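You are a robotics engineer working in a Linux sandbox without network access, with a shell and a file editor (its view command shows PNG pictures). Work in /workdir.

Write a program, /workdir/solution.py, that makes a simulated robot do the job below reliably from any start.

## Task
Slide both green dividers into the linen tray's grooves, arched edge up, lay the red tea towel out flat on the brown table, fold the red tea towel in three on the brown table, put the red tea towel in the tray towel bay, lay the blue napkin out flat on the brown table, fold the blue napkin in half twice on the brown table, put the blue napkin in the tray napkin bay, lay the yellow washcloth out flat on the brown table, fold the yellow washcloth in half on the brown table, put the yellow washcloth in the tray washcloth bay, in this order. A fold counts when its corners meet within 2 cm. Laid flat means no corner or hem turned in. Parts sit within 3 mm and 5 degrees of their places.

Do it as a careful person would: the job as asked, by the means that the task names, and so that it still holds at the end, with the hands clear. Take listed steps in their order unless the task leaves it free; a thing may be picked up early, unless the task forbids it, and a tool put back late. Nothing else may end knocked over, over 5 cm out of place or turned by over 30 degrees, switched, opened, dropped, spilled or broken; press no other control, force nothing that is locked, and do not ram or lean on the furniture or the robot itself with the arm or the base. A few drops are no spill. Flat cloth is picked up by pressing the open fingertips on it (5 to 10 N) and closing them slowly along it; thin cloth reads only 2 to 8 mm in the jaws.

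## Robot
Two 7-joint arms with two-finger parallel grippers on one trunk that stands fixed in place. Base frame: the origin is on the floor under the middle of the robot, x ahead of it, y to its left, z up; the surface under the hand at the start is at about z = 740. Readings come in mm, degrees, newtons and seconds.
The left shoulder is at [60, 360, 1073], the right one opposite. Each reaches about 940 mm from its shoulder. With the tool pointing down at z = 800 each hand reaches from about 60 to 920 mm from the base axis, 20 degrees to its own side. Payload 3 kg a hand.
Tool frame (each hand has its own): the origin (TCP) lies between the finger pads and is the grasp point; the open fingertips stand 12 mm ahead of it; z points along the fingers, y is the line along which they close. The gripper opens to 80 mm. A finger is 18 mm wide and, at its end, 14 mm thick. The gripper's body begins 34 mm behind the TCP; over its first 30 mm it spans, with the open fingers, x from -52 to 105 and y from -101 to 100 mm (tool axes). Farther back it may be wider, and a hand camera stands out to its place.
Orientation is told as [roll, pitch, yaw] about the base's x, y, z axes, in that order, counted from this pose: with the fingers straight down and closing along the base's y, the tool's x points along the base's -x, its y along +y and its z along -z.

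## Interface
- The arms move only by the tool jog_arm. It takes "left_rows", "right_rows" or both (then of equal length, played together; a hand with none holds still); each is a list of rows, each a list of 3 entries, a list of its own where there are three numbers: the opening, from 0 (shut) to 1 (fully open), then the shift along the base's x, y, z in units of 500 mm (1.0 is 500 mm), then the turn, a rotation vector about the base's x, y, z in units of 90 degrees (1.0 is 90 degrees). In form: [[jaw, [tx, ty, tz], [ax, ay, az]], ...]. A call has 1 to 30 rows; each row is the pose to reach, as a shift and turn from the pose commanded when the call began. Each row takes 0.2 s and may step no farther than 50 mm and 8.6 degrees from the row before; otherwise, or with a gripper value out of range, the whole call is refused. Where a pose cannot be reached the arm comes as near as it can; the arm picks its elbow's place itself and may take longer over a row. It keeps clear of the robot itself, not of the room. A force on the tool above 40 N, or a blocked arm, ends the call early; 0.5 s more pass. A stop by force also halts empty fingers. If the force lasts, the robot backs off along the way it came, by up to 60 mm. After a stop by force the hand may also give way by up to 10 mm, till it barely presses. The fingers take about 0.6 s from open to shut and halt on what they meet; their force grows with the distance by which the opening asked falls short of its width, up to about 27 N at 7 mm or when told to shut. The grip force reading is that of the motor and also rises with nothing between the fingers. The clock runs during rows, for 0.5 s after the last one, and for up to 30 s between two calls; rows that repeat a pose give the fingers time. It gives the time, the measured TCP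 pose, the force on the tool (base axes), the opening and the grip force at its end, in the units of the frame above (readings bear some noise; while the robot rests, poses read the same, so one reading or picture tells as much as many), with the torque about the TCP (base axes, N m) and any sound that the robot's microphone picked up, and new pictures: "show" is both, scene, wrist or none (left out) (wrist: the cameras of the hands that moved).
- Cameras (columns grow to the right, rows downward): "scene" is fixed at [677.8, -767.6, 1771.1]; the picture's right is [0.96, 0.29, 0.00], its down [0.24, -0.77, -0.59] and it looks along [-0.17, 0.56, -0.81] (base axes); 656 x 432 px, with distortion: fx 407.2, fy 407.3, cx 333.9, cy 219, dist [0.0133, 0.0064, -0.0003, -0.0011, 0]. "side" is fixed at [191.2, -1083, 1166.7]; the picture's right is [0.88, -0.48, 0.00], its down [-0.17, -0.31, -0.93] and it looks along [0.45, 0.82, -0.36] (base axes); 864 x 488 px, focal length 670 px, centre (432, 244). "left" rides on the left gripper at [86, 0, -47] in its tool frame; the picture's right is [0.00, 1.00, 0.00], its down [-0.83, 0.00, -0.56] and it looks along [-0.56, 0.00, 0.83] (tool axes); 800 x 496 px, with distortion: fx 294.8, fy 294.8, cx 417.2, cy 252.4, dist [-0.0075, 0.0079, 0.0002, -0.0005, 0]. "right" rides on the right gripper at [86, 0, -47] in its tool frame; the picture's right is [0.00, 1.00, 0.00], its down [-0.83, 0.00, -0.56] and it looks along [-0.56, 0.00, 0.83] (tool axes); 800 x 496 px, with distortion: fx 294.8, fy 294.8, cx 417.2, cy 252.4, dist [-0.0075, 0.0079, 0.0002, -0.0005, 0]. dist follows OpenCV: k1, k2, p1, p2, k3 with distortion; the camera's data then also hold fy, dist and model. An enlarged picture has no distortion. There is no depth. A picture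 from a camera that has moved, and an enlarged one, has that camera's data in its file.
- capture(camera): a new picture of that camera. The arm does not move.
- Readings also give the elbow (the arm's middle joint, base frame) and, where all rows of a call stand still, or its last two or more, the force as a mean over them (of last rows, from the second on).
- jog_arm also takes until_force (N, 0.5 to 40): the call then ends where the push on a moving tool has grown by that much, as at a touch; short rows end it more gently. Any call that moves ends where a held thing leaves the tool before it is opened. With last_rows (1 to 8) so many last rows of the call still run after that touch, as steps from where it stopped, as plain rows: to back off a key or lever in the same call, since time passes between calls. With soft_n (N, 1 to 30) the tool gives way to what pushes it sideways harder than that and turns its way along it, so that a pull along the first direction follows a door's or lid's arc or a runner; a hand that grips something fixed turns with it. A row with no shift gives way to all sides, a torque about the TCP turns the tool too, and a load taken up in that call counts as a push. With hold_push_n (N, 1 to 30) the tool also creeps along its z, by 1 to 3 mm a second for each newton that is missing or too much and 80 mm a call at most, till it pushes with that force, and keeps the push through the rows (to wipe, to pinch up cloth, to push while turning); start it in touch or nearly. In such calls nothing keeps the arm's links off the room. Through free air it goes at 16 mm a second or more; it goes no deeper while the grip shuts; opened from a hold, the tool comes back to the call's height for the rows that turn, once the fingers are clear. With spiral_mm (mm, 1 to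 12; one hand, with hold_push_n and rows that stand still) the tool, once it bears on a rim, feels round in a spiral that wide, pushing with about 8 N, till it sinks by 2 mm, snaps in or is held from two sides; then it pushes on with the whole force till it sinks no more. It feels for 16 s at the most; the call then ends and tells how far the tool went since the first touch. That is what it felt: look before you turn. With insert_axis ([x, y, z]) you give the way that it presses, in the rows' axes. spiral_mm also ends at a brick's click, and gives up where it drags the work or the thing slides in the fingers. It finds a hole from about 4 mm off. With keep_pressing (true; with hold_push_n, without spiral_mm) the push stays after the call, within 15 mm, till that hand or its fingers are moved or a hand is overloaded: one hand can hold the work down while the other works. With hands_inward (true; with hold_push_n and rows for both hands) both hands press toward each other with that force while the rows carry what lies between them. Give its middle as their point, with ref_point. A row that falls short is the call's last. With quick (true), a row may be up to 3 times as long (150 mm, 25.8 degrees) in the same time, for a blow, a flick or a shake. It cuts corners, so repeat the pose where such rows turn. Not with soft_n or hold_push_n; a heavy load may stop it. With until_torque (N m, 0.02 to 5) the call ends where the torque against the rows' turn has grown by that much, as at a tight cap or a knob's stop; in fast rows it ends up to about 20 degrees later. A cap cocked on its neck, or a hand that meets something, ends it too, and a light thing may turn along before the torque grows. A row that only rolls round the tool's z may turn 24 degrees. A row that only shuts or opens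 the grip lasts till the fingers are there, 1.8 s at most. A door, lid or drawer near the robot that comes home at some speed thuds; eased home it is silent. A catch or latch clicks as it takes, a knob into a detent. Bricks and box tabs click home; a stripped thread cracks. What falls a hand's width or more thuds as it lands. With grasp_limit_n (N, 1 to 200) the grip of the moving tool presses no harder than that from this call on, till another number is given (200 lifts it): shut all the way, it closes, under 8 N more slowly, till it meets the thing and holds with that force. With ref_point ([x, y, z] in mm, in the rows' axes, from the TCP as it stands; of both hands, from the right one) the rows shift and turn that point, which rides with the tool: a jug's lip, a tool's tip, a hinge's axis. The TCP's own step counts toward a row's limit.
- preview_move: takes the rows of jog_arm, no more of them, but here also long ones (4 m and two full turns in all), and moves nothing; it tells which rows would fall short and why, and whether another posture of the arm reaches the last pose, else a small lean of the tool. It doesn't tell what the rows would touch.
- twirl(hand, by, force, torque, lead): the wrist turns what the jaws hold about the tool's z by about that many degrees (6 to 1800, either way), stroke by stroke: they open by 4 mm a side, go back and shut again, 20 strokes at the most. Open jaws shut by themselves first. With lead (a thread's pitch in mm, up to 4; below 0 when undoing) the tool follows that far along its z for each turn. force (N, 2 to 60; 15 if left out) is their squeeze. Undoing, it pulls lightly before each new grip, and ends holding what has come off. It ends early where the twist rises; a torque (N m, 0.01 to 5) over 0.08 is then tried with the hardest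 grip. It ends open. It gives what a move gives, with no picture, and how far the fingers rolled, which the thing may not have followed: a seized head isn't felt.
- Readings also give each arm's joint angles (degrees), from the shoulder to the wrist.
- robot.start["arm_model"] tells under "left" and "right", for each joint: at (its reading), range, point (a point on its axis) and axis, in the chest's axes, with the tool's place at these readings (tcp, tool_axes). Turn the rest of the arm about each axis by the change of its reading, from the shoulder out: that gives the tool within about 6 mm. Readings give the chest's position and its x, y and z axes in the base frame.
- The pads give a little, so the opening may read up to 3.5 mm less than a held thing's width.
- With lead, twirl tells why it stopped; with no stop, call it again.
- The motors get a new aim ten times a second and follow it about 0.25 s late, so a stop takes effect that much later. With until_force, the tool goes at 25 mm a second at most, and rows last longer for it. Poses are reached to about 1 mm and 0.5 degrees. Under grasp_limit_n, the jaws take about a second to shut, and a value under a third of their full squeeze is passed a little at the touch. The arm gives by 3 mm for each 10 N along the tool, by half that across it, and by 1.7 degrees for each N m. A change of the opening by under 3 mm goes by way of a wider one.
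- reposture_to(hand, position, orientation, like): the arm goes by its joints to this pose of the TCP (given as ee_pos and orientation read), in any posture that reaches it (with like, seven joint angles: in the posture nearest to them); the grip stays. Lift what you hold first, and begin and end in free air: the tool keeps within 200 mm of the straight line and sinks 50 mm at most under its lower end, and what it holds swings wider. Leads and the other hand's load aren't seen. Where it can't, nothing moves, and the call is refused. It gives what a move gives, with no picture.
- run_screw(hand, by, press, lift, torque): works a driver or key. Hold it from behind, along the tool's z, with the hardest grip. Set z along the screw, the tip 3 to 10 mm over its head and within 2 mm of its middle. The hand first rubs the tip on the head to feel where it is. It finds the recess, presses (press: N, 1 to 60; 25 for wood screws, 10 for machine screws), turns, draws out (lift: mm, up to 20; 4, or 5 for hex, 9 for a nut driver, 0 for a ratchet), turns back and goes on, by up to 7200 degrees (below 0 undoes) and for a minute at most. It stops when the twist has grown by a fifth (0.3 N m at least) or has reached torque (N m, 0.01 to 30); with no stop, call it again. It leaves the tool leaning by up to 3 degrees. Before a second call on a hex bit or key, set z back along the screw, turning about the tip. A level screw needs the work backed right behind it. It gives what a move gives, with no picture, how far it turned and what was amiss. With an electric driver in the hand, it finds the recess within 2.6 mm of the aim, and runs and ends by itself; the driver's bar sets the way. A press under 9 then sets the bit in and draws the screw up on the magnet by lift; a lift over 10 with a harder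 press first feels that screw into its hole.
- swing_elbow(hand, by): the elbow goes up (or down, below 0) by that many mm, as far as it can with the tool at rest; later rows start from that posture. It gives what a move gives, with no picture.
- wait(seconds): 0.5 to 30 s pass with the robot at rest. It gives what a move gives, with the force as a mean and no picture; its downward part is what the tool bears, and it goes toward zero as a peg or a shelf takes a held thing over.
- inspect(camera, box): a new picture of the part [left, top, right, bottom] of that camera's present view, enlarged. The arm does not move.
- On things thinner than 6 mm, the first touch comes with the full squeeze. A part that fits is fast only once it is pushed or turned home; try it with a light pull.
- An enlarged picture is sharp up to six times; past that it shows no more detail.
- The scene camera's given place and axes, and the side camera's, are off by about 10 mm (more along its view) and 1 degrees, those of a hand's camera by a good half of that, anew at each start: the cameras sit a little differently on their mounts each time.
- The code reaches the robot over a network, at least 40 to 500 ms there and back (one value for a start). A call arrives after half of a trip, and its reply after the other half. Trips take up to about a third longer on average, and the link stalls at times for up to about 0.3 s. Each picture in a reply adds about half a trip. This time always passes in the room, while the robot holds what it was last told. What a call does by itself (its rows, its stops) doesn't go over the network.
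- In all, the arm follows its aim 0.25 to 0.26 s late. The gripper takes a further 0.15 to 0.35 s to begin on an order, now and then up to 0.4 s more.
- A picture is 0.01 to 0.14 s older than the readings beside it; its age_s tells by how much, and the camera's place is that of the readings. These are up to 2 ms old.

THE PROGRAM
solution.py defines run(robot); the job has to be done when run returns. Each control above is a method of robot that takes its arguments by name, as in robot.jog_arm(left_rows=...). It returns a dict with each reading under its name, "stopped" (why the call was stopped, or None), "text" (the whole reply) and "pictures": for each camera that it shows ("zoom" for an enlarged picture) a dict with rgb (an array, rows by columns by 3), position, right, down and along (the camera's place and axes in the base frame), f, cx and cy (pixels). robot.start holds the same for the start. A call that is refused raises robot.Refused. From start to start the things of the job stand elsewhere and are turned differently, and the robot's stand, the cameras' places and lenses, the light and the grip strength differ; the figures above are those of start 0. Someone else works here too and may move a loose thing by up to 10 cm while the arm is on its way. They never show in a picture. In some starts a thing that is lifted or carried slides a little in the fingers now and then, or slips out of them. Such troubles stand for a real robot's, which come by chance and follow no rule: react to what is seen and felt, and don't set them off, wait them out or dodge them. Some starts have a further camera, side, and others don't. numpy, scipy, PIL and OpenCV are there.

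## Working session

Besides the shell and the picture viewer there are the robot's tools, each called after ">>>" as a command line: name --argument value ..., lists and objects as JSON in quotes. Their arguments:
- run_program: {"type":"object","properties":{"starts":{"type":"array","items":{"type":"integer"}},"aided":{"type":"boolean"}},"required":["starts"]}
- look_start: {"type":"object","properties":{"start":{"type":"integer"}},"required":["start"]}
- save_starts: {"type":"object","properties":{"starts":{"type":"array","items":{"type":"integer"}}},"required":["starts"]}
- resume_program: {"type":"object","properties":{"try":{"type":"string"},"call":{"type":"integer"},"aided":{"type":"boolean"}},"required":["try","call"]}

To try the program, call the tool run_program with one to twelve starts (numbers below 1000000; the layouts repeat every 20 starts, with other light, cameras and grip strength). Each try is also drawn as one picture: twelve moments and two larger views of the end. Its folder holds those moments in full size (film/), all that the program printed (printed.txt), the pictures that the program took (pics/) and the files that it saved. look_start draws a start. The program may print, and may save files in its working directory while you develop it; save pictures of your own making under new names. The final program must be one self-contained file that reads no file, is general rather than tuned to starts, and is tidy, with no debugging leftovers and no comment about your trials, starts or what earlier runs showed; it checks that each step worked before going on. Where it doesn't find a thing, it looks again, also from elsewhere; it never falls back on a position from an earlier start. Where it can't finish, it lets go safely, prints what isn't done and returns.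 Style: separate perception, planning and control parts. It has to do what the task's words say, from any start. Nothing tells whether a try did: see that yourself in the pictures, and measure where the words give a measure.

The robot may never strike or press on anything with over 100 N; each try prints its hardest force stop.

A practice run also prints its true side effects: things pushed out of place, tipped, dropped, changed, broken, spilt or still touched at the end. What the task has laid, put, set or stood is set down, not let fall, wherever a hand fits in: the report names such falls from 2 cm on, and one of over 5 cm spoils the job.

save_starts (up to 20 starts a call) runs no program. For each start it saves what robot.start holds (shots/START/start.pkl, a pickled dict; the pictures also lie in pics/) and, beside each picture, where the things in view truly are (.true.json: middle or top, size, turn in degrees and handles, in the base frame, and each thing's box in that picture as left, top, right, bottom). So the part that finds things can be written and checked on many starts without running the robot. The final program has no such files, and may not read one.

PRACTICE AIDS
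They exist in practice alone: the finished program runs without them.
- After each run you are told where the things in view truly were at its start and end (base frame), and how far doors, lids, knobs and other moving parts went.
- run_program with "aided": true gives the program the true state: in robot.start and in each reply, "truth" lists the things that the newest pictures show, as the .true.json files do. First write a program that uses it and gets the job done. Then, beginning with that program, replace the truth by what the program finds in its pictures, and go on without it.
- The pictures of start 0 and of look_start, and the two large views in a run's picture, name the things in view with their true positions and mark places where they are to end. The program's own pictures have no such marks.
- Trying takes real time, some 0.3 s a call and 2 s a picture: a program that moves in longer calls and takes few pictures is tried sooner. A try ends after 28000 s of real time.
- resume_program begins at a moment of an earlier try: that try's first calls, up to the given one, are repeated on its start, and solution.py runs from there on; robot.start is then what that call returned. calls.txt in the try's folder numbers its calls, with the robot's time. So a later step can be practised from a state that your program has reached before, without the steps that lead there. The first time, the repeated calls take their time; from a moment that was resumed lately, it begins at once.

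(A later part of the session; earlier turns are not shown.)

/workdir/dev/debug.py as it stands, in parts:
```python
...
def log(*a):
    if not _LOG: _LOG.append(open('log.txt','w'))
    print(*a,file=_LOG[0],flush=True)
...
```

```bash
cd /workdir; cat src/d_cloth.py src/g_arms.py src/h_scene.py src/z_job.py
```

```text
# ======================================================================================
# Perception: cloths
# ======================================================================================

Tip = namedtuple("Tip", "at index arms inward angle trueness")


def cloth_tones(plan, area):
    """For each colour, where a map shows it for sure and where it may, judged against the table."""
    rgb = cv2.GaussianBlur(plan.rgb.astype(np.float32), (0, 0), 0.8)
    tone = np.log(rgb + 4)
    sample = tone[area][::7]
    warm, sandy = sample[:, 0] - sample[:, 1], sample[:, 1] - sample[:, 2]
    brown = ((warm > 0.08) & (warm < 0.5) & (sandy > 0.08) & (sandy < 0.55)
             & (abs(warm - sandy) < 0.2) & (sample[:, 1] < 5.1))
    tone -= np.median(sample[brown] if brown.sum() > 200 else sample, axis=0)
    u, v, light = tone[..., 0] - tone[..., 1], tone[..., 1] - tone[..., 2], tone.mean(-1)
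    glaring = (rgb[..., 1] > 232) & (rgb.max(-1) > 246)
    sure = {"red": (u - v > 0.42) & (u > 0.25) & (light > -0.7),
            "blue": (u + v < -1.1) & (v < -0.45) & (light > -1),
            "yellow": (v - u > 0.55) & (u > -0.42) & (light > -0.3)
            | glaring & (rgb[..., 0] > 246) & (rgb[..., 2] < 200)}
    likely = {"red": (u - v > 0.24) & (light > -0.55) | glaring
              | (light > 0.5) & (v - u < 0.15) & (u + v > -0.75),
              "blue": (u + v < -0.8) & (v < -0.35) | glaring & (rgb[..., 2] > rgb[..., 0]),
              "yellow": (v - u > 0.3) & (u > -0.45) & (light > -0.1)
              | (v - u > 0.6) & (u > -0.3) & (light > -0.9)
              | (glaring | (light > 0.6) & (u < -0.08)) & (rgb[..., 2] <= rgb[..., 0])}
    return {colour: morph(mask & area, cv2.MORPH_OPEN, 2) for colour, mask in sure.items()}, likely


def cloth_mask(plan, colour, area, wood=False):
    """The region of a map that the cloth of this colour covers, or None; pale wood can look yellow."""
    area = area & plan.seen
    if area.sum() < 5000:
        return None
    sure, likely = cloth_tones(plan, area)
    sure["yellow"] &= np.logical_not(wood)
    if not sure[colour].any():
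        return None
    distance = {name: ndimage.distance_transform_edt(~mask) for name, mask in sure.items() if mask.any()}
    nearest = distance[colour] < np.min(list(distance.values()), axis=0) + 3
    mask = likely[colour] & area & nearest & (distance[colour] < (42 if colour == "red" else 120))
    mask = morph(ndimage.binary_fill_holes(morph(mask, cv2.MORPH_CLOSE, 2)), cv2.MORPH_OPEN, 1)
    labels, count = ndimage.label(mask)
    mask = labels == 1 + np.argmax(np.bincount(labels[sure[colour]], minlength=count + 2)[1:])
    return mask if mask.sum() > 3000 else None


def bay_mask(plan, colour, area):
    """The region of a map of the tray that the cloth of this colour covers, or None; judged against the wood."""
    rgb = cv2.GaussianBlur(plan.rgb.astype(np.float32), (0, 0), 0.8)
    u, v = np.moveaxis(-np.diff(np.log(rgb + 4)), -1, 0)
    area = area & plan.seen
    wooden = area & (u > 0) & (u < 0.42) & (v > 0.28) & (v < 0.75)
    if wooden.sum() > 500:
        u, v = u - np.median(u[wooden]), v - np.median(v[wooden])
    mask = {"red": (u - v > 0.22) & (v < -0.1),
            "blue": (u + v < -0.6) & (v < -0.35) & (v - u < 0.4) & (rgb[..., 2] >= rgb[..., 1] - 1),
            "yellow": (u > -0.42) & (v - u > 0.28 + 2 * np.maximum(u, 0)) | (rgb[..., :2].min(-1) > 238)}
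    mask = morph(ndimage.binary_fill_holes(morph(mask[colour] & area, cv2.MORPH_CLOSE, 1)), cv2.MORPH_OPEN, 2)
    labels, count = ndimage.label(mask)
    mask = labels == 1 + np.argmax(np.bincount(labels.ravel(), minlength=count + 2)[1:])
    return mask if mask.sum() > 3000 else None


def fit_line(points):
    """A point on the best line, its direction from first to last, and the scatter about it."""
    middle = points.mean(0)
    _, spread, ways = np.linalg.svd(points - middle, full_matrices=False)
    return middle, ways[0] * np.sign(ways[0] @ (points[-1] - points[0])), spread[1] / math.sqrt(len(points))


def bell(value, width):
    return math.exp(-0.5 * (value / width) ** 2)


class Outline:
    """A cloth's border on the table, counter-clockwise with a point every millimetre."""

    def __init__(self, plan, mask):
        self.plan, self.mask = plan, mask
        self.area, self.centre = float(mask.sum()), plan.xy[mask].mean(0)
        self.cut_off = (mask & ~ndimage.binary_erosion(plan.seen, iterations=3)).sum() > 20
        loop = ndimage.gaussian_filter1d(plan.place(max(contours(mask), key=len)), 1.5, axis=0, mode="wrap")
        loop = loop if cross2(loop, np.roll(loop, -1, 0)).sum() > 0 else loop[::-1]
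        loop = np.vstack([loop, loop[:1]])
        run = np.r_[0, np.cumsum(np.linalg.norm(np.diff(loop, axis=0), axis=1))]
        self.points = np.column_stack([np.interp(np.arange(run[-1]), run, values) for values in loop.T])
        before = self.points - np.roll(self.points, 16, 0)
        after = np.roll(self.points, -16, 0) - self.points
        bend = np.degrees(np.arctan2(cross2(before, after), (before * after).sum(1)))
        peaks = (bend > 30) & (bend >= ndimage.maximum_filter1d(bend, 31, mode="wrap"))
        self.tips = [self.tip(index) for index in np.flatnonzero(peaks)]

    def arc(self, first, last):
        """The border's points from one index on to another."""
        count = len(self.points)
        return self.points[(first + np.arange((last - first) % count + 1)) % count]

    def tip(self, index):
        """A bend of the border, with how much it looks like one of the cloth's own corners."""
        (a, back, rough_a), (b, on, rough_b) = (fit_line(self.arc(index - 36, index - 5)[::-1]),
                                                fit_line(self.arc(index + 5, index + 36)))
        angle, at = math.degrees(math.acos(np.clip(back @ on, -1, 1))), self.points[index]
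        meet = a + back * cross2(b - a, on) / cross2(back, on) if 12 < angle < 168 else at
        blunt = np.linalg.norm(self.arc(index - 8, index + 8) - meet, axis=1).min()
        trueness = (bell(angle - 89, 12) * bell(max(blunt - 2, 0), 2.5)
                    * bell(max(rough_a, rough_b, 0.45) - 0.45, 0.8))
        inward = unit(back + on) if angle < 120 else unit(left_of(on - back))
        return Tip(meet if blunt < 4 else at, index, (back, on), inward, angle, trueness)

    def covers(self, xy):
        """True for those places that lie on the cloth."""
        column, row = np.moveaxis(np.clip(np.round(self.plan.pixel(xy)).astype(int), 0, len(self.mask) - 1), -1, 0)
        return self.mask[row, column]

    def box(self):
        """The corners of the smallest rectangle round the cloth."""
        return cv2.boxPoints(cv2.minAreaRect(self.points.astype(np.float32))).astype(float)

    def corners(self):
        """The border's outermost points toward the four corners of its box, counter-clockwise."""
        box = self.box()
        ways = [unit(box[k] - box[k - 1]) + unit(box[k] - box[(k + 1) % 4]) for k in range(4)]
        return sorted((self.tip(int(np.argmax(self.points @ way))) for way in ways), key=lambda tip: tip.index)


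class Frame:
    """The four-sided figure that an outline's straight sides make, and how far the outline strays."""

    def __init__(self, outline, way=(1, 0)):
        tips = outline.corners()
        first = max(range(4), key=lambda k: (tips[k - 1].at + tips[k].at) @ way)
        self.tips = [tips[(first + k) % 4] for k in (-2, -1, 0, 1)]
        arcs = [outline.arc(self.tips[k - 1].index, self.tips[k].index) for k in range(4)]
        lines = [fit_line(arc[len(arc) // 8:len(arc) - len(arc) // 8]) for arc in arcs]
        self.corners = np.array([a + u * cross2(b - a, v) / max(cross2(u, v), 0.1)
                                 for (a, u, _), (b, v, _) in zip(lines, lines[1:] + lines[:1])])
        self.sides = np.linalg.norm(self.corners - np.roll(self.corners, 1, 0), axis=1)
        self.cut = np.array([np.linalg.norm(outline.points - corner, axis=1).min() * (not outline.covers(corner))
                             for corner in self.corners])
        self.bulge = max(abs(cross2(way, arc - at)).max() for arc, (at, way, _) in zip(arcs, lines))


def is_flat(outline, cloth):
    """True if the whole cloth shows, its length along x, with square corners and straight hems."""
    frame = Frame(outline)
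    error = frame.sides - (cloth.width, cloth.length) * 2
    return frame.cut.max() < 7.8 and frame.bulge < 11 and error.min() > -8 - 0.018 * cloth.length and error.max() < 13


def is_folded(outline, fold):
    """True if the outline is the one that this fold makes when the corners meet."""
    frame = Frame(outline)
    sides = vec(*fold.extent[::-1] * 2)
    error = frame.sides - sides
    return frame.cut.max() < 15 and frame.bulge < 15 and error.min() > -15 and (error < np.where(sides > 200, 18, 13)).all()

# ======================================================================================
# Control: the arms
# ======================================================================================

Step = namedtuple("Step", "at axes opening", defaults=(None, None, None))
FLYING_Z = NOMINAL_TABLE + 140


def between(a, b, share):
    change = Rotation.from_matrix(b.axes @ a.axes.T).as_rotvec()
    return Pose(a.at + share * (b.at - a.at),
                Rotation.from_rotvec(share * change).as_matrix() @ a.axes)


def raised(pose, by):
    return Pose(pose.at + by * UP, pose.axes)


class Arms:
    """Moves the hands through poses in the base frame and takes their pictures."""

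    def __init__(self, robot):
        self.robot, self.reading = robot, robot.start
        self.aim = {hand: self.pose(hand) for hand in HANDS}
        self.opening = {hand: FULL_OPENING for hand in HANDS}
        self.mount = {hand: np.zeros(6) for hand in HANDS}

    def pose(self, hand):
        roll, pitch, yaw = self.reading[hand + "_orientation"]
        return Pose(vec(*self.reading[hand + "_ee_pos"]), tool(yaw, pitch, roll))

    def width(self, hand):
        return self.reading[hand + "_gripper_width"]

    def force(self, hand):
        return vec(*self.reading[hand + "_contact_force"])

    @staticmethod
    def blend(hand, start, goal, share):
        """The pose part of the way, turning through the wrist's range and not past its stop."""
        spin = twist(hand, goal) - twist(hand, start)
        spin += easy_yaw(hand, goal.at) - easy_yaw(hand, start.at)
        pose = between(start, Pose(goal.at, turn(UP, -spin) @ goal.axes), share)
        return within_reach(hand, Pose(pose.at, turn(UP, share * spin) @ pose.axes))

    def rows(self, paths, step):
        """For each hand, a pose and an opening per row; the hands pass their steps together."""
        rows = {hand: [(self.aim[hand], self.opening[hand])] for hand in paths}
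        for steps in zip(*paths.values()):
            legs, count = {}, 1
            for hand, (at, axes, opening) in zip(paths, (Step(*s) for s in steps)):
                start, before = rows[hand][-1]
                goal = Pose(start.at if at is None else at, start.axes if axes is None else axes)
                way = [self.blend(hand, start, goal, share) for share in np.linspace(0, 1, 21)]
                for a, b in zip(way, way[1:]):
                    count = max(count, math.ceil(20 * size(b.at - a.at) / step),
                                math.ceil(20 * angle_of(b.axes @ a.axes.T) / 8.3))
                legs[hand] = (start, goal, before if opening is None else opening)
            for hand, (start, goal, opening) in legs.items():
                for k in range(1, count + 1):
                    pose, last = self.blend(hand, start, goal, k / count), rows[hand][-1][0]
                    parts = math.ceil(size(pose.at - last.at) / 49.5)
                    rows[hand].append((pose if parts < 2 else between(last, pose, 1 / parts), opening))
        return {hand: hand_rows[1:] for hand, hand_rows in rows.items()}

    def orders(self, rows):
        """The rows as the robot takes them: shifts and turns from the present aim."""
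        return {hand + "_rows": [
            [opening / FULL_OPENING, ((pose.at - self.aim[hand].at) / 500).tolist(),
             (Rotation.from_matrix(pose.axes @ self.aim[hand].axes.T).as_rotvec(True) / 90).tolist()]
            for pose, opening in hand_rows] for hand, hand_rows in rows.items()}

    def can_move(self, paths):
        """Asks the robot whether it would get through these steps."""
        rows = {hand: r[::-math.ceil(len(r) / 30)][::-1] for hand, r in self.rows(paths, 48).items()}
        try:
            return "fall short" not in self.robot.preview_move(**self.orders(rows))["text"]
        except self.robot.Refused:
            return True

    def move(self, paths, step=48, hold=0, **options):
        """Runs each hand's list of steps; False if the robot ended the move early."""
        rows = {hand: r + r[-1:] * hold for hand, r in self.rows(paths, step).items()}
        for first in range(0, max(map(len, rows.values())), 30):
            part = {hand: r[first:first + 30] for hand, r in rows.items()}
            orders = self.orders(part)
            for hand in rows:
                self.aim[hand], self.opening[hand] = part[hand][-1]
            self.reading = self.robot.jog_arm(**orders, **options)
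            yielding = "hold_push_n" in options or "soft_n" in options
            astray = any(size(self.pose(hand).at - self.aim[hand].at) > 9 for hand in rows)
            failed = bool(self.reading["stopped"]) or astray and not yielding
            if failed:
                break
        for hand in rows:
            # Rows count from the commanded pose, which the robot does not tell: estimate it.
            self.aim[hand] = between(self.aim[hand], self.pose(hand), 1 if failed or yielding else 0.6)
        return not failed

    def fly(self, hand, pose):
        """Takes a hand through free air by its joints, so that its elbow stays up and off the wall."""
        pose, start = within_reach(hand, pose), self.robot.start
        if size(self.aim[hand].at - pose.at) < 8 and angle_of(self.aim[hand].axes @ pose.axes.T) < 3:
            return True
        if self.aim[hand].at[2] < FLYING_Z - 20:
            self.rise([hand], FLYING_Z - self.aim[hand].at[2])
        posture = upright_posture(start["arm_model"][hand], vec(*start["chest position"]), hand, pose)
        angles = Rotation.from_matrix(pose.axes @ tool().T).as_euler("xyz", degrees=True)
        try:
            self.reading = self.robot.reposture_to(hand=hand, position=pose.at.tolist(),
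                                                   orientation=angles.tolist(), like=posture.tolist())
        except self.robot.Refused:
            return False
        self.aim[hand] = self.pose(hand)
        return size(self.aim[hand].at - pose.at) < 10

    def go(self, hand, pose=None, opening=None, **options):
        return self.move({hand: [Step(*(pose or (None, None)), opening)]}, **options)

    def rise(self, hands, by, **options):
        return self.move({hand: [raised(self.aim[hand], by)] for hand in hands}, **options)

    def settle(self, hand, pose, within=0.8):
        """Repeats an order till the hand stands where it is wanted."""
        for _ in range(4):
            now = self.pose(hand)
            if size(now.at - pose.at) < within and angle_of(now.axes @ pose.axes.T) < 0.4 * within:
                break
            self.go(hand, pose, hold=1)

    def push_down(self, hand, force, rows, **options):
        """Lets the hand sink till it bears on something with this force."""
        return self.go(hand, hold=rows, hold_push_n=force, insert_axis=[0, 0, -1], **options)

    def picture(self, hand, box=None):
        reply = (self.robot.inspect(camera=hand, box=box) if box
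                 else self.robot.capture(camera=hand))
        return next(iter(reply["pictures"].values()))

    def view(self, hand, zoom=None):
        """The hand camera's present view; with zoom, the half width of a box about its middle."""
        box = None
        if zoom:
            camera = self.robot.start["pictures"][hand]
            x, y, half = camera["cx"], camera["cy"], zoom * camera["f"]
            bottom = min(y + 0.62 * half, y + 0.37 * camera["f"])
            box = [int(x - half), max(int(bottom - 1.24 * half), 0), int(x + half), int(bottom)]
        return View(self.picture(hand, box), self.mount[hand])

    def view_from(self, hand, pose, zoom=None):
        self.fly(hand, pose)
        self.go(hand, pose, FULL_OPENING, hold=1)
        return self.view(hand, zoom)


# ======================================================================================
# Control: looking round
# ======================================================================================

HOME = {"left": Pose(vec(380, 430, 1080), tool()), "right": Pose(vec(380, -430, 1080), tool())}
SURVEY_AT = {"left": vec(540, 250, NOMINAL_TABLE), "right": vec(600, -400, NOMINAL_TABLE)}
SURVEY_VIEWS = ((330, -45, 30), (330, -35, 0), (330, 35, 0), (330, 45, 30), (450, 0, 25))


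class Scene:
    """What has been measured of the table and the tray."""

    def __init__(self, arms):
        self.arms = arms
        self.table_z = self.near_x = self.wall_y = self.tray = self.rest_at = self.rest_y = None
        self.first_views = {}

    def survey(self):
        """Calibrates both hand cameras on their halves of the table, and measures the table."""
        pictures = {hand: [] for hand in HANDS}
        for shift in (0, -60):
            for height, yaw, pitch in SURVEY_VIEWS:
                self.arms.move({hand: [viewpoint(SURVEY_AT[hand] + (shift, 0, 0), height, sign * yaw, pitch)]
                                for hand, sign in zip(HANDS, (-1, 1))}, hold=2, show="wrist")
                for hand in HANDS:
                    pictures[hand].append(self.arms.reading["pictures"].get(hand)
                                          or self.arms.picture(hand))
            results = {hand: calibrate(pictures[hand], SURVEY_AT[hand]) for hand in HANDS}
            if all(mount is not None for mount, _ in results.values()):
                break
        else:
            raise Unfinished("the hand cameras found too little to calibrate on")
        for hand in HANDS:
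            self.arms.mount[hand] = results[hand][0]
            self.first_views[hand] = View(pictures[hand][-1], results[hand][0])
        view = self.first_views["left"]
        self.table_z = table_height(results["left"][1])
        self.near_x = table_edge(view, self.table_z, 0, (180, 420), (-100, 500))
        self.wall_y = table_edge(view, self.table_z, 1, (500, 780), (self.near_x + 20, self.near_x + 400))
        self.find_tray(self.first_views["right"])

    def find_tray(self, view=None):
        """Searches the right half of the table for the tray, from several places if need be."""
        rim_z = self.table_z + TRAY_RIM
        for shift in ((0, 0), (0, -120), (-100, 0), (0, 140)):
            if view is None:
                pose = overhead("right", SURVEY_AT["right"] + (*shift, 0), 450, 0, 25)
                view = self.arms.view_from("right", pose)
            tray = fit_tray(view, rim_z, search_tray(view, rim_z))
            if tray and self.tray:
                self.tray = Tray(tray.middle, tray.angle + 180 * (tray.along @ self.tray.along < 0))
            elif tray:
                self.tray = orient_tray(view, self.table_z + TRAY_FLOOR, tray)
            if tray:
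                return
            view = None
        raise Unfinished("the tray was not found")

    def view_tray(self, spot_of, height, zoom):
        """A view from above a spot of the tray, on which the tray's pose is measured anew."""
        rim_z = self.table_z + TRAY_RIM
        for _ in range(3):
            facing = 180 + (self.tray.angle + 90) % 180 - 90
            pose = overhead("right", lifted(spot_of(self.tray), rim_z), height, facing)
            view = self.arms.view_from("right", pose, zoom)
            tray = fit_tray(view, rim_z, self.tray)
            if tray:
                self.tray = tray
                return view
            self.find_tray()
        raise Unfinished("the tray could not be measured")



# ======================================================================================
# The job
# ======================================================================================

def run(robot):
    arms, left_to_do = Arms(robot), ["fit the dividers", *(f"fold and stow the {cloth.name}" for cloth in CLOTHS)]
    try:
        scene = Scene(arms)
        scene.survey()
        arms.go("left", HOME["left"])
        DividerFitter(arms, scene).fit_both()
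        left_to_do.pop(0)
        linen = Linen(arms, scene)
        for cloth in CLOTHS:
            linen.put_away(cloth)
            left_to_do.pop(0)
    except (Unfinished, robot.Refused) as trouble:
        print(f"Stopped: {trouble}. Not done: {'; '.join(left_to_do)}.")
```

```bash
cd /workdir; cat dev/x9.py dev/build.sh dev/debug.py dev/dbg2.py dev/keys.py dev/dc.py| head -420; cat /tmp/d4.py; cat dev/ed.py
```

```text
def wide(arms,hands,tag,box=(167,168,667,478),px=(600,372)):
    for h in hands:
        p=SPY[0].r.inspect(camera=h,box=list(box))['pictures']['zoom']
        cv2.imwrite(f'f{SPY[0].n:03d}_{tag}_{h[0]}.jpg',cv2.resize(p['rgb'][:,:,::-1],px,interpolation=cv2.INTER_AREA))
def near(arms,hands,tag): wide(arms,hands,tag,(247,200,587,410))
def close_look(arms,o,tag,hands=HANDS):
    lo,hi=o.points[:,1].min(),o.points[:,1].max()
    P={'left':viewpoint(vec(o.centre[0],hi-15,742),150,-90,-12),'right':viewpoint(vec(o.centre[0],lo+15,742),150,90,-12)}
    if P['left'].at[1]>480: P['left']=viewpoint(vec(o.centre[0],hi-15,742),170,-90,5)
    for h in hands:
        if arms.fly(h,P[h]):
            arms.go(h,P[h],80,hold=1); p=arms.picture(h,[237,140,597,340])
            cv2.imwrite(f'c{SPY[0].n:03d}_{tag}_{h[0]}.jpg',cv2.resize(p['rgb'][:,:,::-1],(720,400),interpolation=cv2.INTER_AREA))
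def desc(o):
    f=Frame(o); return ' '.join('%d'%s for s in f.sides)+' c%d b%d'%(f.cut.max(),f.bulge)
SPLIT={}
_move=Arms.move
def _split(s,paths,step=48,hold=0,**k):
    if 'hold_push_n' in k and SPLIT.get('tag') and sys._getframe(1).f_code.co_name=='pinch' and SPLIT['cuts']:
        share=SPLIT['cuts'].pop(0); n=len(next(iter(paths.values()))); first=SPLIT.pop('first',0)
        m=4*first+2*int(share*(n-4*first)/2)
        _move(s,{h:p[:m] for h,p in paths.items()},step,2 if not share else 0,**k)
        log('NOTE mid',SPLIT['tag'],[(s.width(h),round(s.force(h)[2],1),round(float(s.pose(h).axes[:,0]@s.reading[h+'_ft_torque']),2),round(s.pose(h).at[2]-740,1)) for h in paths])
        near(s,[h for h in paths if h in SPLIT['hands']],SPLIT['tag']+'_%d'%len(SPLIT['cuts'])); return False
    return _move(s,paths,step,hold,**k)
Arms.move=_split
def watch(tag,cuts=(0.5,),hands=HANDS): SPLIT.update(tag=tag,cuts=list(cuts),hands=hands,first=1)
TN=dict(H=Nip(46,54,.5,9,0),A=Nip(46,54,0,9,2.5),B=Nip(32,40,0,9,2.5),C=Nip(60,68,.25,9,2),D=Nip(46,54,.5,9,2.5),E=Nip(46,54,0,9,0),F=Nip(46,49,1,9,2.5),G=Nip(46,54,0,9,4))
def stack_grips(L,c,o,nip):
    frame,deeper=Frame(o,c.handle),nip.bite-BITE
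    if frame.sides[2]>200: options=plan_pairs(end_pinches(o,*frame.tips[1:3],deeper),L.z)
    else:
        g=plan_grip('right',middle_pinch(o,*frame.tips[1:3],deeper),L.z,vec(-1,-1)); options=[{'right':g}] if g else []
    return next(filter(L.hands.hover,options),None),frame.sides[1::2].mean()
def trial(L,c,o,name,full):
    arms,H,nip=L.arms,L.hands,TN[name]; g,depth=stack_grips(L,c,o,nip); tag=c.colour[0]+name
    if not g: return log('NOTE noreach')
    watch(tag); ok=H.pinch(c,g,nip,c.folds[-1].layers); SPLIT.clear(); LAST['tag']=tag
    if not ok: return log('NOTE T',tag,'missed')
    w=[arms.width(h) for h in g]; near(arms,list(g),tag+'_shut'); at=middle_of(g)+vec(nip.drift*nip.opening,0); hang=depth-nip.bite
    way=lambda *pts:in_step(*(carried(g,vec(x,at[1]),L.z+z,0,H.TAUT*(z>20)) for x,z in pts))
    arms.move(way((at[0],24),(at[0]-0.25*hang,0.62*hang)),step=26,hold=1); 
    end=max(L.scene.near_x+45,330)+hang
    if full: arms.move(way((at[0]-0.6*hang,hang+30)),step=26,hold=3)
    wide(arms,list(g),tag+'_up'); log('NOTE T',tag,w,[arms.width(h) for h in g])
    if full: arms.move(way(*drawing_path(L.scene.near_x,hang,hang-42,end),(end,14)),step=22)
    else: arms.move(way((at[0]-8,28),(at[0]+4,14)),step=20)
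    H.let_go(g,(nip.bite-10,0),22)
def instrument(L,limit):
    arms,H=L.arms,L.hands; Linen.PATIENCE=limit
    def mark(what,hands):
        who=sys._getframe(1).f_code.co_name
        if who=='lay_in' or who=='drape' and LAST.get('two'):
            wide(arms,list(hands),who[:3]+what); log('NOTE',who,what,[arms.width(h) for h in hands])
    H.mark=mark
    def bay(o,s,c):
        log('NOTE BAY',c.colour,o and desc(o),s.scene.tray.middle,round(s.scene.tray.angle,1))
        if o:
            im=o.plan.rgb[:,:,::-1].copy(); truth(c,'bay'); pickle.dump((cv2.imencode('.png',im)[1],o.plan.origin,s.scene.tray.middle,s.scene.tray.angle),open(f'bay{SPY[0].n:03d}{c.colour[0]}.pkl','wb'))
            im=cv2.resize(im[70:330,30:370],None,fx=1.5,fy=1.5,interpolation=cv2.INTER_CUBIC); cv2.putText(im,desc(o)+' '+LAST.get('var',''),(5,380),0,.7,(255,255,255),2); cv2.imwrite(f'b{SPY[0].n:03d}{c.colour[0]}.jpg',im)
    wrap(ClothHands,'look_in_bay',bay)
    def folded(r,s,c,o,f): LAST['tag']='F%d'%f.layers
    wrap(Linen,'make_fold',folded)
    wrap(Linen,'fold',lambda r,s,c,o,f: log('NOTE FOLD',c.colour,f.layers,bool(r),desc(LAST['o']),'t=%d'%arms.reading['t']))
    wrap(Linen,'flatten',lambda r,s,c,**k: log('NOTE FLAT',c.colour,desc(r),'t=%d'%arms.reading['t']))
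    wrap(Linen,'stow',lambda r,s,c,o: log('NOTE STOW',c.colour,r,LAST.get('var'),'t=%d'%arms.reading['t']))
NV=[(12,0),(8,10),(0,18),(14,0),(6,16),(10,6)]
def EXP(robot,key):
    arms,scene=quick_scene(robot); L=Linen(arms,scene); instrument(L,LIMIT); H=L.hands; T,N,W=CLOTHS
    now=lambda: arms.reading['t']; k=key
    order=(T,N) if key%12 in (0,2,4,8,10) else (N,T)
    for c in order:
        for attempt in range(9):
            o=L.flatten(c,shake=attempt>0); LAST['two']=False
            if c is T: o=L.fold(c,o,c.folds[0]); names='ADHBGCEF'*3; names=names[k%8*3%8:][:8]
            else:
                s,peel=NV[k%6]; log('NOTE VAR',s,peel); names='ADHEB'*2; names=names[k%5:][:3]
                o=L.fold(c,o,c.folds[0]._replace(share=.5+s/580))
                if o:
                    LAST['two']=True; watch('m%d_%d'%(s,peel),(0,.5),['right'])
                    o=L.fold(c,o,c.folds[1]._replace(nip=PLIES_NIP._replace(peel=peel))); SPLIT.clear(); close_look(arms,LAST['o'],'b%d_%d'%(s,peel)+'YN'[not o])
            k+=1
            for name in names:
                if not o or now()>LIMIT-40: break
                trial(L,c,o,name,c is N); o=H.look(c); ok=is_folded(o,c.folds[-1]); log('NOTE R',ok,desc(o))
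                if c is N: close_look(arms,o,'b'+name,['right'])
                f=Frame(o)
                if not ok and (f.cut.max()>22 or abs(f.sides-c.folds[-1].extent[::-1]*2).max()>25): o=None
            if o:
                LAST['var']='ADH'[k%3]; NIPS[c.name]=TN[LAST['var']]
                if L.stow(c,o): L.waiting.remove(c); break
NIPS={}; LIMIT=860
_nip=Cloth.nip
Cloth.nip=property(lambda c: NIPS.get(c.name) or _nip.__get__(c))
#!/bin/bash
# build.sh [experiment file]: dev build with logging
cd /workdir; cat src/*.py dev/keys.py dev/debug.py dev/dc.py dev/dbg2.py $@ > solution.py; python3 -m py_compile solution.py && python3 -m pyflakes solution.py 2>/dev/null | head -20
# ---- dev harness
import pickle, sys, traceback, os
np.set_printoptions(precision=1,suppress=True,linewidth=200)
_LOG=[]
def log(*a):
    if not _LOG: _LOG.append(open('log.txt','w'))
    print(*a,file=_LOG[0],flush=True)
class Spy:
    def __init__(s,r): s.r=r; s.start=r.start; s.Refused=r.Refused; s.n=0; s.T={}
    def __getattr__(s,name):
        def f(**kw):
            try: r=getattr(s.r,name)(**kw); s.n+=1
            except s.Refused as e: log('   REFUSED',name,str(e)[:200]); raise
            for t in r.get('truth') or []: s.T[t['name']]=t
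            who=[]; fr=sys._getframe(1)
            while fr and len(who)<2:
                c=fr.f_code.co_name
                if c not in ('move','go','rise','view','picture','view_from','f','<listcomp>','<dictcomp>') and not c.startswith('_'): who.append(c)
                fr=fr.f_back
            if 'left_ee_pos' in r:
                hs=[h for h in HANDS if h+'_rows' in kw] or HANDS
                log(f"[{s.n}] {'<'.join(who)} t={r['t']:.1f}",*[k[:4] for k in kw if 'rows' not in k],('STOP '+r['stopped'][8:100]) if r['stopped'] else '',*[f"{h[0]}:{r[h+'_ee_pos']}{r[h+'_orientation']} F{np.array(r[h+'_contact_force'])} w{r[h+'_gripper_width']} J{[round(a) for a in r[h+'_joint angles']]} E{[round(a) for a in r[h+'_elbow']]}".replace(', ',',') for h in hs],*[(k+str(r[k]))[:150] for k in r if 'reach' in k or 'sound' in k or 'short' in k])
            else: log(f"[{s.n}] {name} {'<'.join(who)}")
            return r
        return f
def which(robot):
    return min(KEYS,key=lambda k:size(vec(*KEYS[k])-robot.start['right_ee_pos'][:2]))
def wrap(owner,name,after):
    g=owner[name] if isinstance(owner,dict) else getattr(owner,name)
    def _w(*a,**k):
        r=g(*a,**k); after(r,*a,**k); return r
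    if isinstance(owner,dict): owner[name]=_w
    else: setattr(owner,name,_w)
SPY=[]
def dump(name,x): pickle.dump(x,open(f'{name}{SPY[0].n:03d}.pkl','wb'))
def _fd(r,views,z):
    for p in r: log('    DIV',p.at,'yaw %.1f'%((heading(p.axes[:,1]))%180-90),'arch',p.axes[:,2]*57.3)
wrap(globals(),'find_dividers',_fd)
wrap(globals(),'fit_tray',lambda r,*a: log('    TRAY',r and (r.middle,round(r.angle,2))))
_run=run
def run(robot):
    s=Spy(robot); SPY.append(s)
    try: EXP(s,which(robot)) if 'EXP' in globals() else _run(s)
    except Exception: log(traceback.format_exc()); print(traceback.format_exc()[-300:])
# ---- cloth dev hooks
def snap(arms,hands,tag):
    for h in hands:
        p=SPY[0].r.inspect(camera=h,box=[267,230,567,416])['pictures']['zoom']
        cv2.imwrite(f'f{SPY[0].n:03d}_{tag}_{h[0]}.jpg',cv2.resize(p['rgb'][:,:,::-1],(400,248),interpolation=cv2.INTER_AREA))
def far_snap(at,tag,half=230):
    "zoom of the fixed cameras round a place; refreshes the truth"
    for cam in ('scene','side'):
        c=SPY[0].start['pictures'].get(cam)
        if not c: continue
        d=at-vec(*c['position']); z=d@c['along']; u=c['cx']+c['f']*(d@c['right'])/z; v=c['cy']+c['f']*(d@c['down'])/z; r=c['f']*half/z
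        H,W=c['rgb'].shape[:2]; u=np.clip(u,r*1.2,W-r*1.2); v=np.clip(v,r,H-r)
        p=SPY[0].inspect(camera=cam,box=[int(u-r*1.2),int(v-r),int(u+r*1.2),int(v+r)])['pictures']['zoom']
        cv2.imwrite(f's{SPY[0].n:03d}_{tag}_{cam}.jpg',cv2.resize(p['rgb'][:,:,::-1],(480,400),interpolation=cv2.INTER_AREA))
LAST={}
def _looked(o,s,cloth):
    f=Frame(o); sides=[round(x) for x in f.sides]
    log('   LOOK',cloth.colour,'area %.3f'%(o.area/cloth.length/cloth.width),'sides',sides,'cut',f.cut.round(),'bulge',round(f.bulge),'at',o.centre)
    LAST.update(o=o,name=f'o{SPY[0].n:03d}{cloth.colour[0]}.jpg',text=' '.join(map(str,sides))+' c%d '%f.cut.max()+LAST.pop('tag',''))
    draw(o,LAST['name'],text=LAST['text'])
    if SAVE: pickle.dump((cv2.imencode('.png',o.plan.rgb)[1],o.plan.origin,np.packbits(o.plan.seen),cloth.colour,s.scene.near_x,s.scene.wall_y),open(f'p{SPY[0].n:03d}.pkl','wb'))
SAVE=True
wrap(ClothHands,'look',_looked)
_hold=ClothHands.holding
def _holding(s,cloth,hands):
    LAST['w']=[s.arms.width(h) for h in hands]; return _hold(s,cloth,hands)
ClothHands.holding=_holding
def _pinched(r,s,cloth,grips,*a,**k):
    who=sys._getframe(2).f_code.co_name; P=[g.pinch for g in grips.values()]
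    log('   PINCH',who,r,LAST.pop('w',None))
    if 'o' in LAST: draw(LAST['o'],LAST['name'],marks=[p.at for p in P],lines=[(p.at,p.at-30*p.inward) for p in P],text=LAST['text']+' '+who[:6]+('' if r else ' X'))
wrap(ClothHands,'pinch',_pinched)
def quick_scene(robot):
    arms=Arms(robot); scene=Scene(arms); scene.survey()
    arms.go("left", HOME["left"]); DividerFitter(arms, scene).fit_both()
    log('scene',scene.table_z,scene.near_x,scene.wall_y,scene.rest_y)
    return arms,scene
def truth(cloth,tag=''):
    t=SPY[0].T.get(cloth.name); log('   TRUTH',tag,cloth.colour,{k:v for k,v in (t or {}).items() if k not in('name','box')})
KEYS={0: (525, -180), 1: (478, -216), 2: (470, -249), 3: (536, -213), 4: (522, -206), 5: (550, -297), 6: (629, -230), 7: (615, -296), 8: (564, -305), 9: (498, -179), 10: (511, -266), 11: (559, -203), 12: (603, -265), 13: (614, -231), 14: (658, -238), 15: (625, -206), 16: (514, -193), 17: (597, -324), 18: (495, -273), 19: (501, -213)}
def draw(o,name=None,marks=(),lines=(),text=''):
    im=o.plan.rgb[:,:,::-1].copy(); im[~o.plan.seen]//=3
    P=lambda xy: tuple(int(v) for v in np.round(o.plan.pixel(xy)))
    cv2.polylines(im,[np.round(o.plan.pixel(o.points)).astype(np.int32)],True,(0,255,0),1)
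    for c in o.tips:
        cv2.circle(im,P(c.at),3,(255,255,0),1)
        if c.trueness>0.05 or c.angle<80: cv2.putText(im,f"{c.angle:.0f}/{c.trueness:.1f}",tuple(np.array(P(c.at-c.inward*20))-[30,-5]),0,0.55,(255,255,255),1,cv2.LINE_AA)
    for p in marks: cv2.circle(im,P(p),7,(255,0,255),2)
    for a,b in lines: cv2.line(im,P(a),P(b),(255,0,255),3)
    q=np.array(P(o.centre))+300; im=np.pad(im,((300,300),(300,300),(0,0)))[q[1]-250:q[1]+250,q[0]-280:q[0]+280].copy()
    cv2.putText(im,text,(5,490),0,0.8,(0,0,0),4,cv2.LINE_AA); cv2.putText(im,text,(5,490),0,0.8,(255,255,255),2,cv2.LINE_AA)
    if name: cv2.imwrite(name,im)
    return im
def tile(ims,cols,w):
    ims=[cv2.resize(i,(w,w*ims[0].shape[0]//ims[0].shape[1]),interpolation=cv2.INTER_AREA) for i in ims]
    ims+=[ims[0]*0]*(-len(ims)%cols)
    return np.vstack([np.hstack(ims[k:k+cols]) for k in range(0,len(ims),cols)])
exec(open('/workdir/dev/dry.py').read())
O={k:(c,dict(c.__dict__)) for k,c in (('L',Linen),('H',ClothHands))}
for key in range(4):
    for c,d in O.values():
        for n,f in d.items():
            if callable(f): setattr(c,n,f)
    fk,L=fake(); quick_scene=lambda r:(L.arms,L.scene); state={}
    fk.r.update(left_ft_torque=[0,0,0],right_ft_torque=[0,0,0])
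    def lk(s,c):
        tag=LAST.get('tag') or ('B' if not state.get((c,'first')) else None); state[c,'first']=1
        if tag and len(tag)==2 and tag[0] in 'rb': tag={'r':'F3','b':'F4'}[tag[0]]
        R={('red',None):(355,775,10,262),('red','F3'):(342,482,10,262),('blue',None):(352,642,10,300),('blue','F2'):(410,700,116,266),('blue','F4'):(342,487,-72,72),('yellow',None):(352,612,10,270),('yellow','F2'):(342,476,-130,130)}
        o=rect(*R.get((c.colour,tag),(400,600,50,300))); _looked(o,s,c); return o
    def lb(s,c):
        s.clear_for(['right']); n=state[c]=state.get(c,0)+1
        if n in(1,): return None
        b=s.scene.tray.bay(CLOTHS.index(c)); e=vec(*c.folds[-1].extent)/2
        o=rect(500-e[0],500+e[0],-e[1],e[1]); p=o.plan; p.origin=p.origin+b-(500,0); p.xy=p.xy+b-(500,0); return Outline(p,o.mask)
    SAVE=False; ClothHands.look=lk; ClothHands.look_in_bay=lb; Linen.make_room=lambda s,c:None; LIMIT=5000
    fk.start['pictures']['zoom']=fk.start['pictures']['left']
    EXP(SPY[0],key); print(key,round(fk.r['t']),len(fk.worst),*fk.worst[:14],sep='\n  ')
def sub(f,a,b):
    f='/workdir/'+f; s=open(f).read(); assert s.count(a)==1,(f,s.count(a),a); open(f,'w').write(s.replace(a,b))
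def between(f,a,b,new):
    f='/workdir/'+f; s=open(f).read(); assert s.count(a)==1,(f,s.count(a),a); i=s.index(a); j=s.index(b,i) if b else len(s); open(f,'w').write(s[:i]+new+s[j:])
```

```bash
cd /workdir; sed -n 1,110p src/e_plan.py; cat dev/dry.py; cat dev/ev.py
```

```text
# ======================================================================================
# Planning: reach, viewpoints and divider grasps
# ======================================================================================

def wrist_from_shoulder(hand, pose):
    """How far the wrist lies from the shoulder, along the tool and across it."""
    span = pose.at - WRIST_BACK * pose.axes[:, 2] - SHOULDER[hand]
    along = span @ pose.axes[:, 2]
    return vec(along, math.sqrt(max(span @ span - along ** 2, 0)) - WRIST_ASIDE)


def stretch(hand, pose):
    return size(wrist_from_shoulder(hand, pose))


def wrist_bend(hand, pose):
    """The reading of the sixth joint with the tool at this pose; it stops near zero."""
    reach = stretch(hand, pose)
    corner = np.clip((FOREARM ** 2 + reach ** 2 - UPPER_ARM ** 2) / (2 * FOREARM * reach), -1, 1)
    return heading(wrist_from_shoulder(hand, pose)) - math.degrees(math.acos(corner)) - 12.1


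def cramped(hand, pose):
    return stretch(hand, pose) < ARM_FOLDED or wrist_bend(hand, pose) < 7


def reach_margin(hand, pose):
    return ARM_LENGTH - stretch(hand, pose)


def within_reach(hand, pose):
    """The pose, moved in or out at its height if the arm cannot stretch or fold that far."""
    outward = unit(lifted(pose.at - WRIST_BACK * pose.axes[:, 2] - SHOULDER[hand], 0))
    for _ in range(8):
        now = stretch(hand, pose)
        if ARM_FOLDED - 6 <= now <= ARM_LENGTH - 4:
            break
        pose = Pose(pose.at + outward * (np.clip(now, ARM_FOLDED - 6, ARM_LENGTH - 4) - now), pose.axes)
    return pose


def easy_yaw(hand, at):
    """The yaw at which the last joint stands in the middle of its range."""
    return heading(at[:2] - SHOULDER[hand][:2]) + (-45 if hand == "left" else 45)


def twist(hand, pose):
    """How far the tool is turned from its easy yaw; the wrist allows about 160 either way."""
    forward = -pose.axes[:2, 0] - left_of(pose.axes[:2, 1])
    return (heading(forward) - easy_yaw(hand, pose.at) + 180) % 360 - 180


def feasible(hand, pose):
    return not cramped(hand, pose) and reach_margin(hand, pose) > 6 and abs(twist(hand, pose)) < 157


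def upright_posture(model, chest, hand, pose):
    """The joint angles that give this tool pose with the elbow straight up."""
    def miss(free):
        at, axes = vec(*model["tcp"]), np.transpose(model["tool_axes"])
        changes = np.insert(free, 2, 0) - model["at"]
        for point, axis, change in reversed(list(zip(model["point"], model["axis"], changes))):
            rotation = turn(axis, change)
            at, axes = point + rotation @ (at - point), rotation @ axes
        return np.r_[chest + at - pose.at, 200 * Rotation.from_matrix(axes @ pose.axes.T).as_rotvec()]

    bearing = heading(pose.at - SHOULDER[hand]) * model["axis"][0][2]
    guess = vec(bearing, 0, 110, 0, 70, -45 + twist(hand, pose) * model["axis"][6][2])
    return np.insert(least_squares(miss, guess).x, 2, 0)


def flipped(pose):
    """The same grasp with the two fingers changing places."""
    return Pose(pose.at, pose.axes * (-1, -1, 1))


def viewpoint(target, height, yaw, pitch):
    """The tool pose whose camera looks at a target from this height above it."""
    axes = tool(yaw, pitch)
    along = axes @ CAMERA_ALONG
    return Pose(target + along * height / along[2] - axes @ CAMERA_AT, axes)


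def overhead(hand, target, height, yaw, pitch=32):
    """A viewpoint within reach, with the picture's rows level with yaw or its opposite."""
    for lower in np.arange(1, 0.5, -0.05):
        for slant, angle in itertools.product((0, 8, 16), (yaw, yaw + 180)):
            pose = viewpoint(target, height * lower, angle, pitch - slant)
            if feasible(hand, pose):
                return pose
    return viewpoint(target, height, yaw, pitch)


def compose(a, b):
    return Pose(a.at + a.axes @ b.at, a.axes @ b.axes)


def inverse(pose):
    return Pose(-pose.axes.T @ pose.at, pose.axes.T)


def is_standing(divider):
    return divider.axes[2, 2] > 0.94 and abs(divider.axes[2, 0]) < 0.2


def is_seated(divider, tray, side, floor_z):
    """True if the divider stands in that groove, both ends down, arch up."""
    feet = divider.at + np.array([(0, end * DIVIDER_LENGTH / 2, -DIVIDER_HEIGHT / 2)
                                  for end in (-1, 1)]) @ divider.axes.T
# dry run of the cloth moves against a perfect fake robot, on a saved outline
import sys,pickle,glob,numpy as np
src=open('/workdir/solution.py').read(); exec(src)
os.chdir('/tmp')
class Fake:
    Refused=Exception
    def __init__(s):
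        s.start=pickle.load(open('/workdir/shots/0/start.pkl','rb')); s.r=dict(s.start); s.P={h:Pose(vec(*s.start[h+'_ee_pos']),tool()) for h in HANDS}; s.worst=[]
    def inspect(s,**kw): return {'pictures':{'zoom':s.start['pictures']['left']}}
    def capture(s,**kw): return s.inspect()
    def preview_move(s,**kw): return {'text':'ok'}
    def reposture_to(s,hand,position,orientation,like):
        r,p,y=orientation; s.P[hand]=Pose(vec(*position),tool(y,p,r)); s.r[hand+'_ee_pos']=position; s.r[hand+'_orientation']=orientation; s.r['t']+=2.5; s.r['stopped']=None
        return dict(s.r)
    def jog_arm(s,**kw):
        n=0
        for h in HANDS:
            rows=kw.get(h+'_rows')
            if not rows: continue
            b=s.P[h]; prev=b; n=len(rows); assert n<=30
            for j,t,a in rows:
                p=Pose(b.at+500*vec(*t),Rotation.from_rotvec(vec(*a)*90,degrees=True).as_matrix()@b.axes)
                assert 0<=j<=1 and size(p.at-prev.at)<=50 and angle_of(p.axes@prev.axes.T)<=8.6,(j,size(p.at-prev.at),angle_of(p.axes@prev.axes.T)); prev=p
                if reach_margin(h,p)<3 or abs(twist(h,p))>158 or wrist_bend(h,p)<3: s.worst.append((sys._getframe(3).f_code.co_name,sys._getframe(4).f_code.co_name,h,p.at.round(),round(reach_margin(h,p)),round(twist(h,p)),round(wrist_bend(h,p))))
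            s.P[h]=p; s.r[h+'_ee_pos']=p.at.tolist(); s.r[h+'_orientation']=Rotation.from_matrix(p.axes@np.diag([-1.,1,-1])).as_euler('xyz',degrees=True).tolist(); s.r[h+'_gripper_width']=max(80*j,3)
        s.r['t']+=0.2*n+0.8; s.r['stopped']=None
        return dict(s.r)

def rect(x0,x1,y0,y1):
    p=Plan.__new__(Plan); p.origin=vec(100,-300); p.cell=1.; st=np.arange(860.); p.xy=p.origin+np.stack(np.meshgrid(st,st,indexing='ij'),-1); p.seen=np.ones((860,860),bool); p.rgb=np.zeros((860,860,3),np.uint8)
    return Outline(p,(p.xy[...,0]>x0)&(p.xy[...,0]<x1)&(p.xy[...,1]>y0)&(p.xy[...,1]<y1))
C={c.colour:c for c in CLOTHS}
def loadp(f):
    png,origin,seen,colour,nx,wy=pickle.load(open(f,'rb'))
    p=Plan.__new__(Plan); p.origin=origin; p.cell=1.; st=np.arange(860.); p.xy=p.origin+np.stack(np.meshgrid(st,st,indexing='ij'),-1)
    p.seen=np.unpackbits(seen)[:860*860].reshape(860,860)>0; p.rgb=cv2.imdecode(png,1)
    x,y=np.moveaxis(p.xy,-1,0); area=(x>nx+3)&(x<nx+690)&(y<wy-4)&(y>-310)
    return p,area,C[colour]
def loado(f):
    p,area,c=loadp(f); m=cloth_mask(p,c.colour,area); return (None if m is None else Outline(p,m)),c
def fake(ry=-30):
    fk=Fake(); sp=Spy(fk); SPY[:]=[sp]; arms=Arms(sp); sc=Scene(arms); sc.table_z,sc.near_x,sc.wall_y,sc.rest_y,sc.tray=740,300,628,ry,Tray((625,-480),0)
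    sc.rest_at=vec(700,-142); sc.first_views['left']=View(fk.start['pictures']['left']); return fk,Linen(arms,sc)
import sys,re
r=sys.argv[1]
for s in sys.argv[2:]:
    out=[];t=0; txt=open(f'/workdir/runs/{r}_start{s}/log.txt').read()
    for l in txt[txt.find('\nscene'):].split('\n'):
        l=l.strip()
        if l.startswith('LOOK'):
            m=re.match(r'LOOK (\w)\w+ area (\S+)',l); out.append(f'{m[1]}{float(m[2])*100:.0f}')
        elif l.startswith('PINCH'):
            w=l.split(); out.append({'make_fold':'F','make_stow':'G','spread':'S','trail':'T','shift':'sh'}.get(w[1],w[1])+('X' if w[2]=='False' else '')+(''.join(w[3:]) if w[2]=='False' or 'make' in w[1] else ''))
        elif 'REFUSED' in l: out.append('ref')
        elif 'STOP' in l and 'changed by' not in l: out.append('!'+l.split()[0]+('force' if 'limit' in l else '' if 'left the' in l else 'block' if 'blocked' in l else '?'))
        elif l.startswith('NOTE') and not re.match(r'NOTE (mid|drape|lay_in|BAY \w+ None)',l): out.append('{'+(l[5:] if l[5:7]=='T ' else re.sub(r'\[.*','',l[5:])).replace('True','Y').replace('False','N').replace('yellow ','').replace('blue ','').replace('red ','')+'}')
        elif 'Unfinished:' in l or 'Error' in l: out.append('<'+l[-40:].replace('Unfinished: ','')+'>')
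        m=re.search(r' t=([\d.]+)',l)
        if m: t=m[1]
    print(s+':',' '.join(out),'t='+t)
```

```bash
cd /workdir; ls runs | sed 's/_start.*//' | uniq -c | tail -8; python3 - <<'E'
import re,glob
for r in ('020','021','022'):
  for f in sorted(glob.glob(f'runs/{r}_start*/log.txt'),key=lambda s:int(re.search(r'start(\d+)',s)[1])):
    out=[];n=0
    for l in open(f):
        m=re.match(r'\[(\d+)\]',l)
        if m: n=int(m[1])
        m=re.match(r'\s+LOOK (\w)\w+ area (\S+) sides \[(.*?)\] cut \[(.*?)\] bulge (\d+)',l)
        if m:
            a=float(m[2])
            if a>0.9:
                s=[int(x) for x in m[3].split(',')]; W,L={'r':(252,420),'b':(290,290),'y':(260,260)}[m[1]]
                e=[x-y for x,y in zip(s,(W,L,W,L))]
                out.append(f"{m[1]}{n}:{a*100:.0f} e{min(e)} c{','.join(x.strip('.') for x in m[4].split())} b{m[5]}")
        if 'NOTE FLAT' in l or 'PINCH make_fold' in l:
            if out and out[-1]!='|': out.append('|')
    if out: print(r,re.search(r'start(\d+)',f)[1],' ; '.join(out))
E
cat /tmp/k1.py
```

```text
     12 015
      3 016
     12 017
      6 018
     12 019
      1 020
      1 021
     12 022
022 0 r169:100 e-13 c7,4,21,6 b16 ; r184:100 e-12 c0,7,5,9 b12 ; r199:100 e-13 c5,4,14,4 b12 ; r213:101 e-12 c0,5,5,9 b13 ; r243:100 e-14 c8,5,9,4 b12 ; r257:100 e-12 c2,8,1,6 b13 ; r271:100 e-13 c2,8,1,7 b15 ; r285:100 e-13 c6,4,11,2 b12 ; r299:101 e-10 c1,6,0,7 b12
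022 1 b131:99 e-10 c5,0,3,4 b7 ; | ; b238:98 e-4 c25,0,13,0 b26 ; b252:101 e-3 c23,2,13,1 b26 ; b266:102 e-1 c6,2,6,3 b8 ; |
022 2 r144:96 e-170 c4,11,0,10 b12 ; r158:98 e-13 c8,2,5,0 b9 ; r172:98 e-16 c0,4,0,5 b13 ; r186:100 e-11 c7,2,5,0 b5 ; |
022 3 b209:102 e-1 c4,4,0,6 b8 ; | ; b327:97 e-35 c4,0,11,9 b13 ; b341:101 e-6 c5,5,0,14 b15
022 5 b166:101 e-3 c4,1,3,3 b4 ; | ; b299:100 e-8 c4,8,0,0 b9 ; b313:99 e-6 c6,4,8,0 b7 ; b327:100 e-11 c1,0,1,6 b4 ; |
022 6 b247:93 e-40 c5,5,0,11 b21 ; b261:100 e-9 c5,5,1,0 b14 ; b275:103 e0 c4,3,11,7 b12 ; b289:103 e1 c5,0,5,7 b6 ; | ; b300:98 e-14 c4,4,10,8 b11 ; b302:99 e-14 c4,5,10,9 b11
022 7 b143:99 e-9 c10,2,0,3 b10 ; b157:98 e-12 c4,1,3,4 b5 ; | ; b237:101 e-3 c6,5,2,16 b19 ; b251:102 e-2 c6,0,0,13 b14 ; b265:103 e0 c2,4,11,5 b10 ; b279:102 e-2 c2,1,9,6 b7 ; b293:103 e1 c3,0,6,2 b7 ; |
022 8 r160:98 e-173 c5,0,0,9 b8 ; r174:99 e-13 c7,3,0,1 b6 ; |
022 9 b141:103 e0 c0,2,5,3 b5 ; | ; b233:101 e-1 c9,1,7,2 b9 ; b248:100 e-11 c2,5,0,12 b13 ; b262:102 e-3 c12,5,2,2 b10 ; b276:103 e0 c12,2,1,2 b9 ; b290:100 e-13 c7,2,3,4 b16
022 10 r161:99 e-170 c1,1,0,10 b10 ; r175:100 e-11 c7,3,4,0 b6 ; | ; r329:93 e-190 c14,7,0,13 b26
022 11 b189:100 e-9 c8,1,6,7 b10 ; b203:100 e-7 c5,1,7,2 b8 ; |
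exec(open('/workdir/dev/dry.py').read())
import sys
rows=[]
for s,lo,hi in eval(sys.argv[1]):
    for f in sorted(glob.glob(f'/workdir/runs/022_start{s}/p*.pkl')):
        n=int(f[-7:-4])
        if not lo<=n<=hi: continue
        o,c=loado(f)
        if o is None or coverage(o,c)<0.96: continue
        F=Frame(o); ims=[]
        for k in range(4):
            col,row=np.round(o.plan.pixel(F.corners[k]*0.93+0.07*o.centre)).astype(int)
            im=cv2.resize(o.plan.rgb[row-30:row+30,col-30:col+30,::-1],None,fx=3,fy=3,interpolation=cv2.INTER_CUBIC)
            cv2.putText(im,'%.1f'%F.cut[k],(70,100),0,.6,(0,0,0),2); ims.append(im)
        im=np.hstack(ims); cv2.putText(im,f'{s}:{n} '+' '.join('%d'%x for x in F.sides)+' b%.1f %s'%(F.bulge,is_flat(o,c)),(3,14),0,.5,(0,255,0),2); rows.append(im)
while len(rows)%2: rows.append(rows[0]*0)
h=len(rows)//2
cv2.imwrite('/workdir/v/a.png',np.hstack([np.vstack(rows[:h]),np.vstack(rows[h:])]))
```

```bash
cd /workdir; python3 /tmp/k1.py "[(0,160,300),(7,230,295),(9,230,295),(6,270,303),(1,235,255),(3,340,342)]"; python3 -c "
import cv2; print(cv2.imread('/workdir/v/a.png').shape)"
```

```text
(2340, 1440, 3)
```

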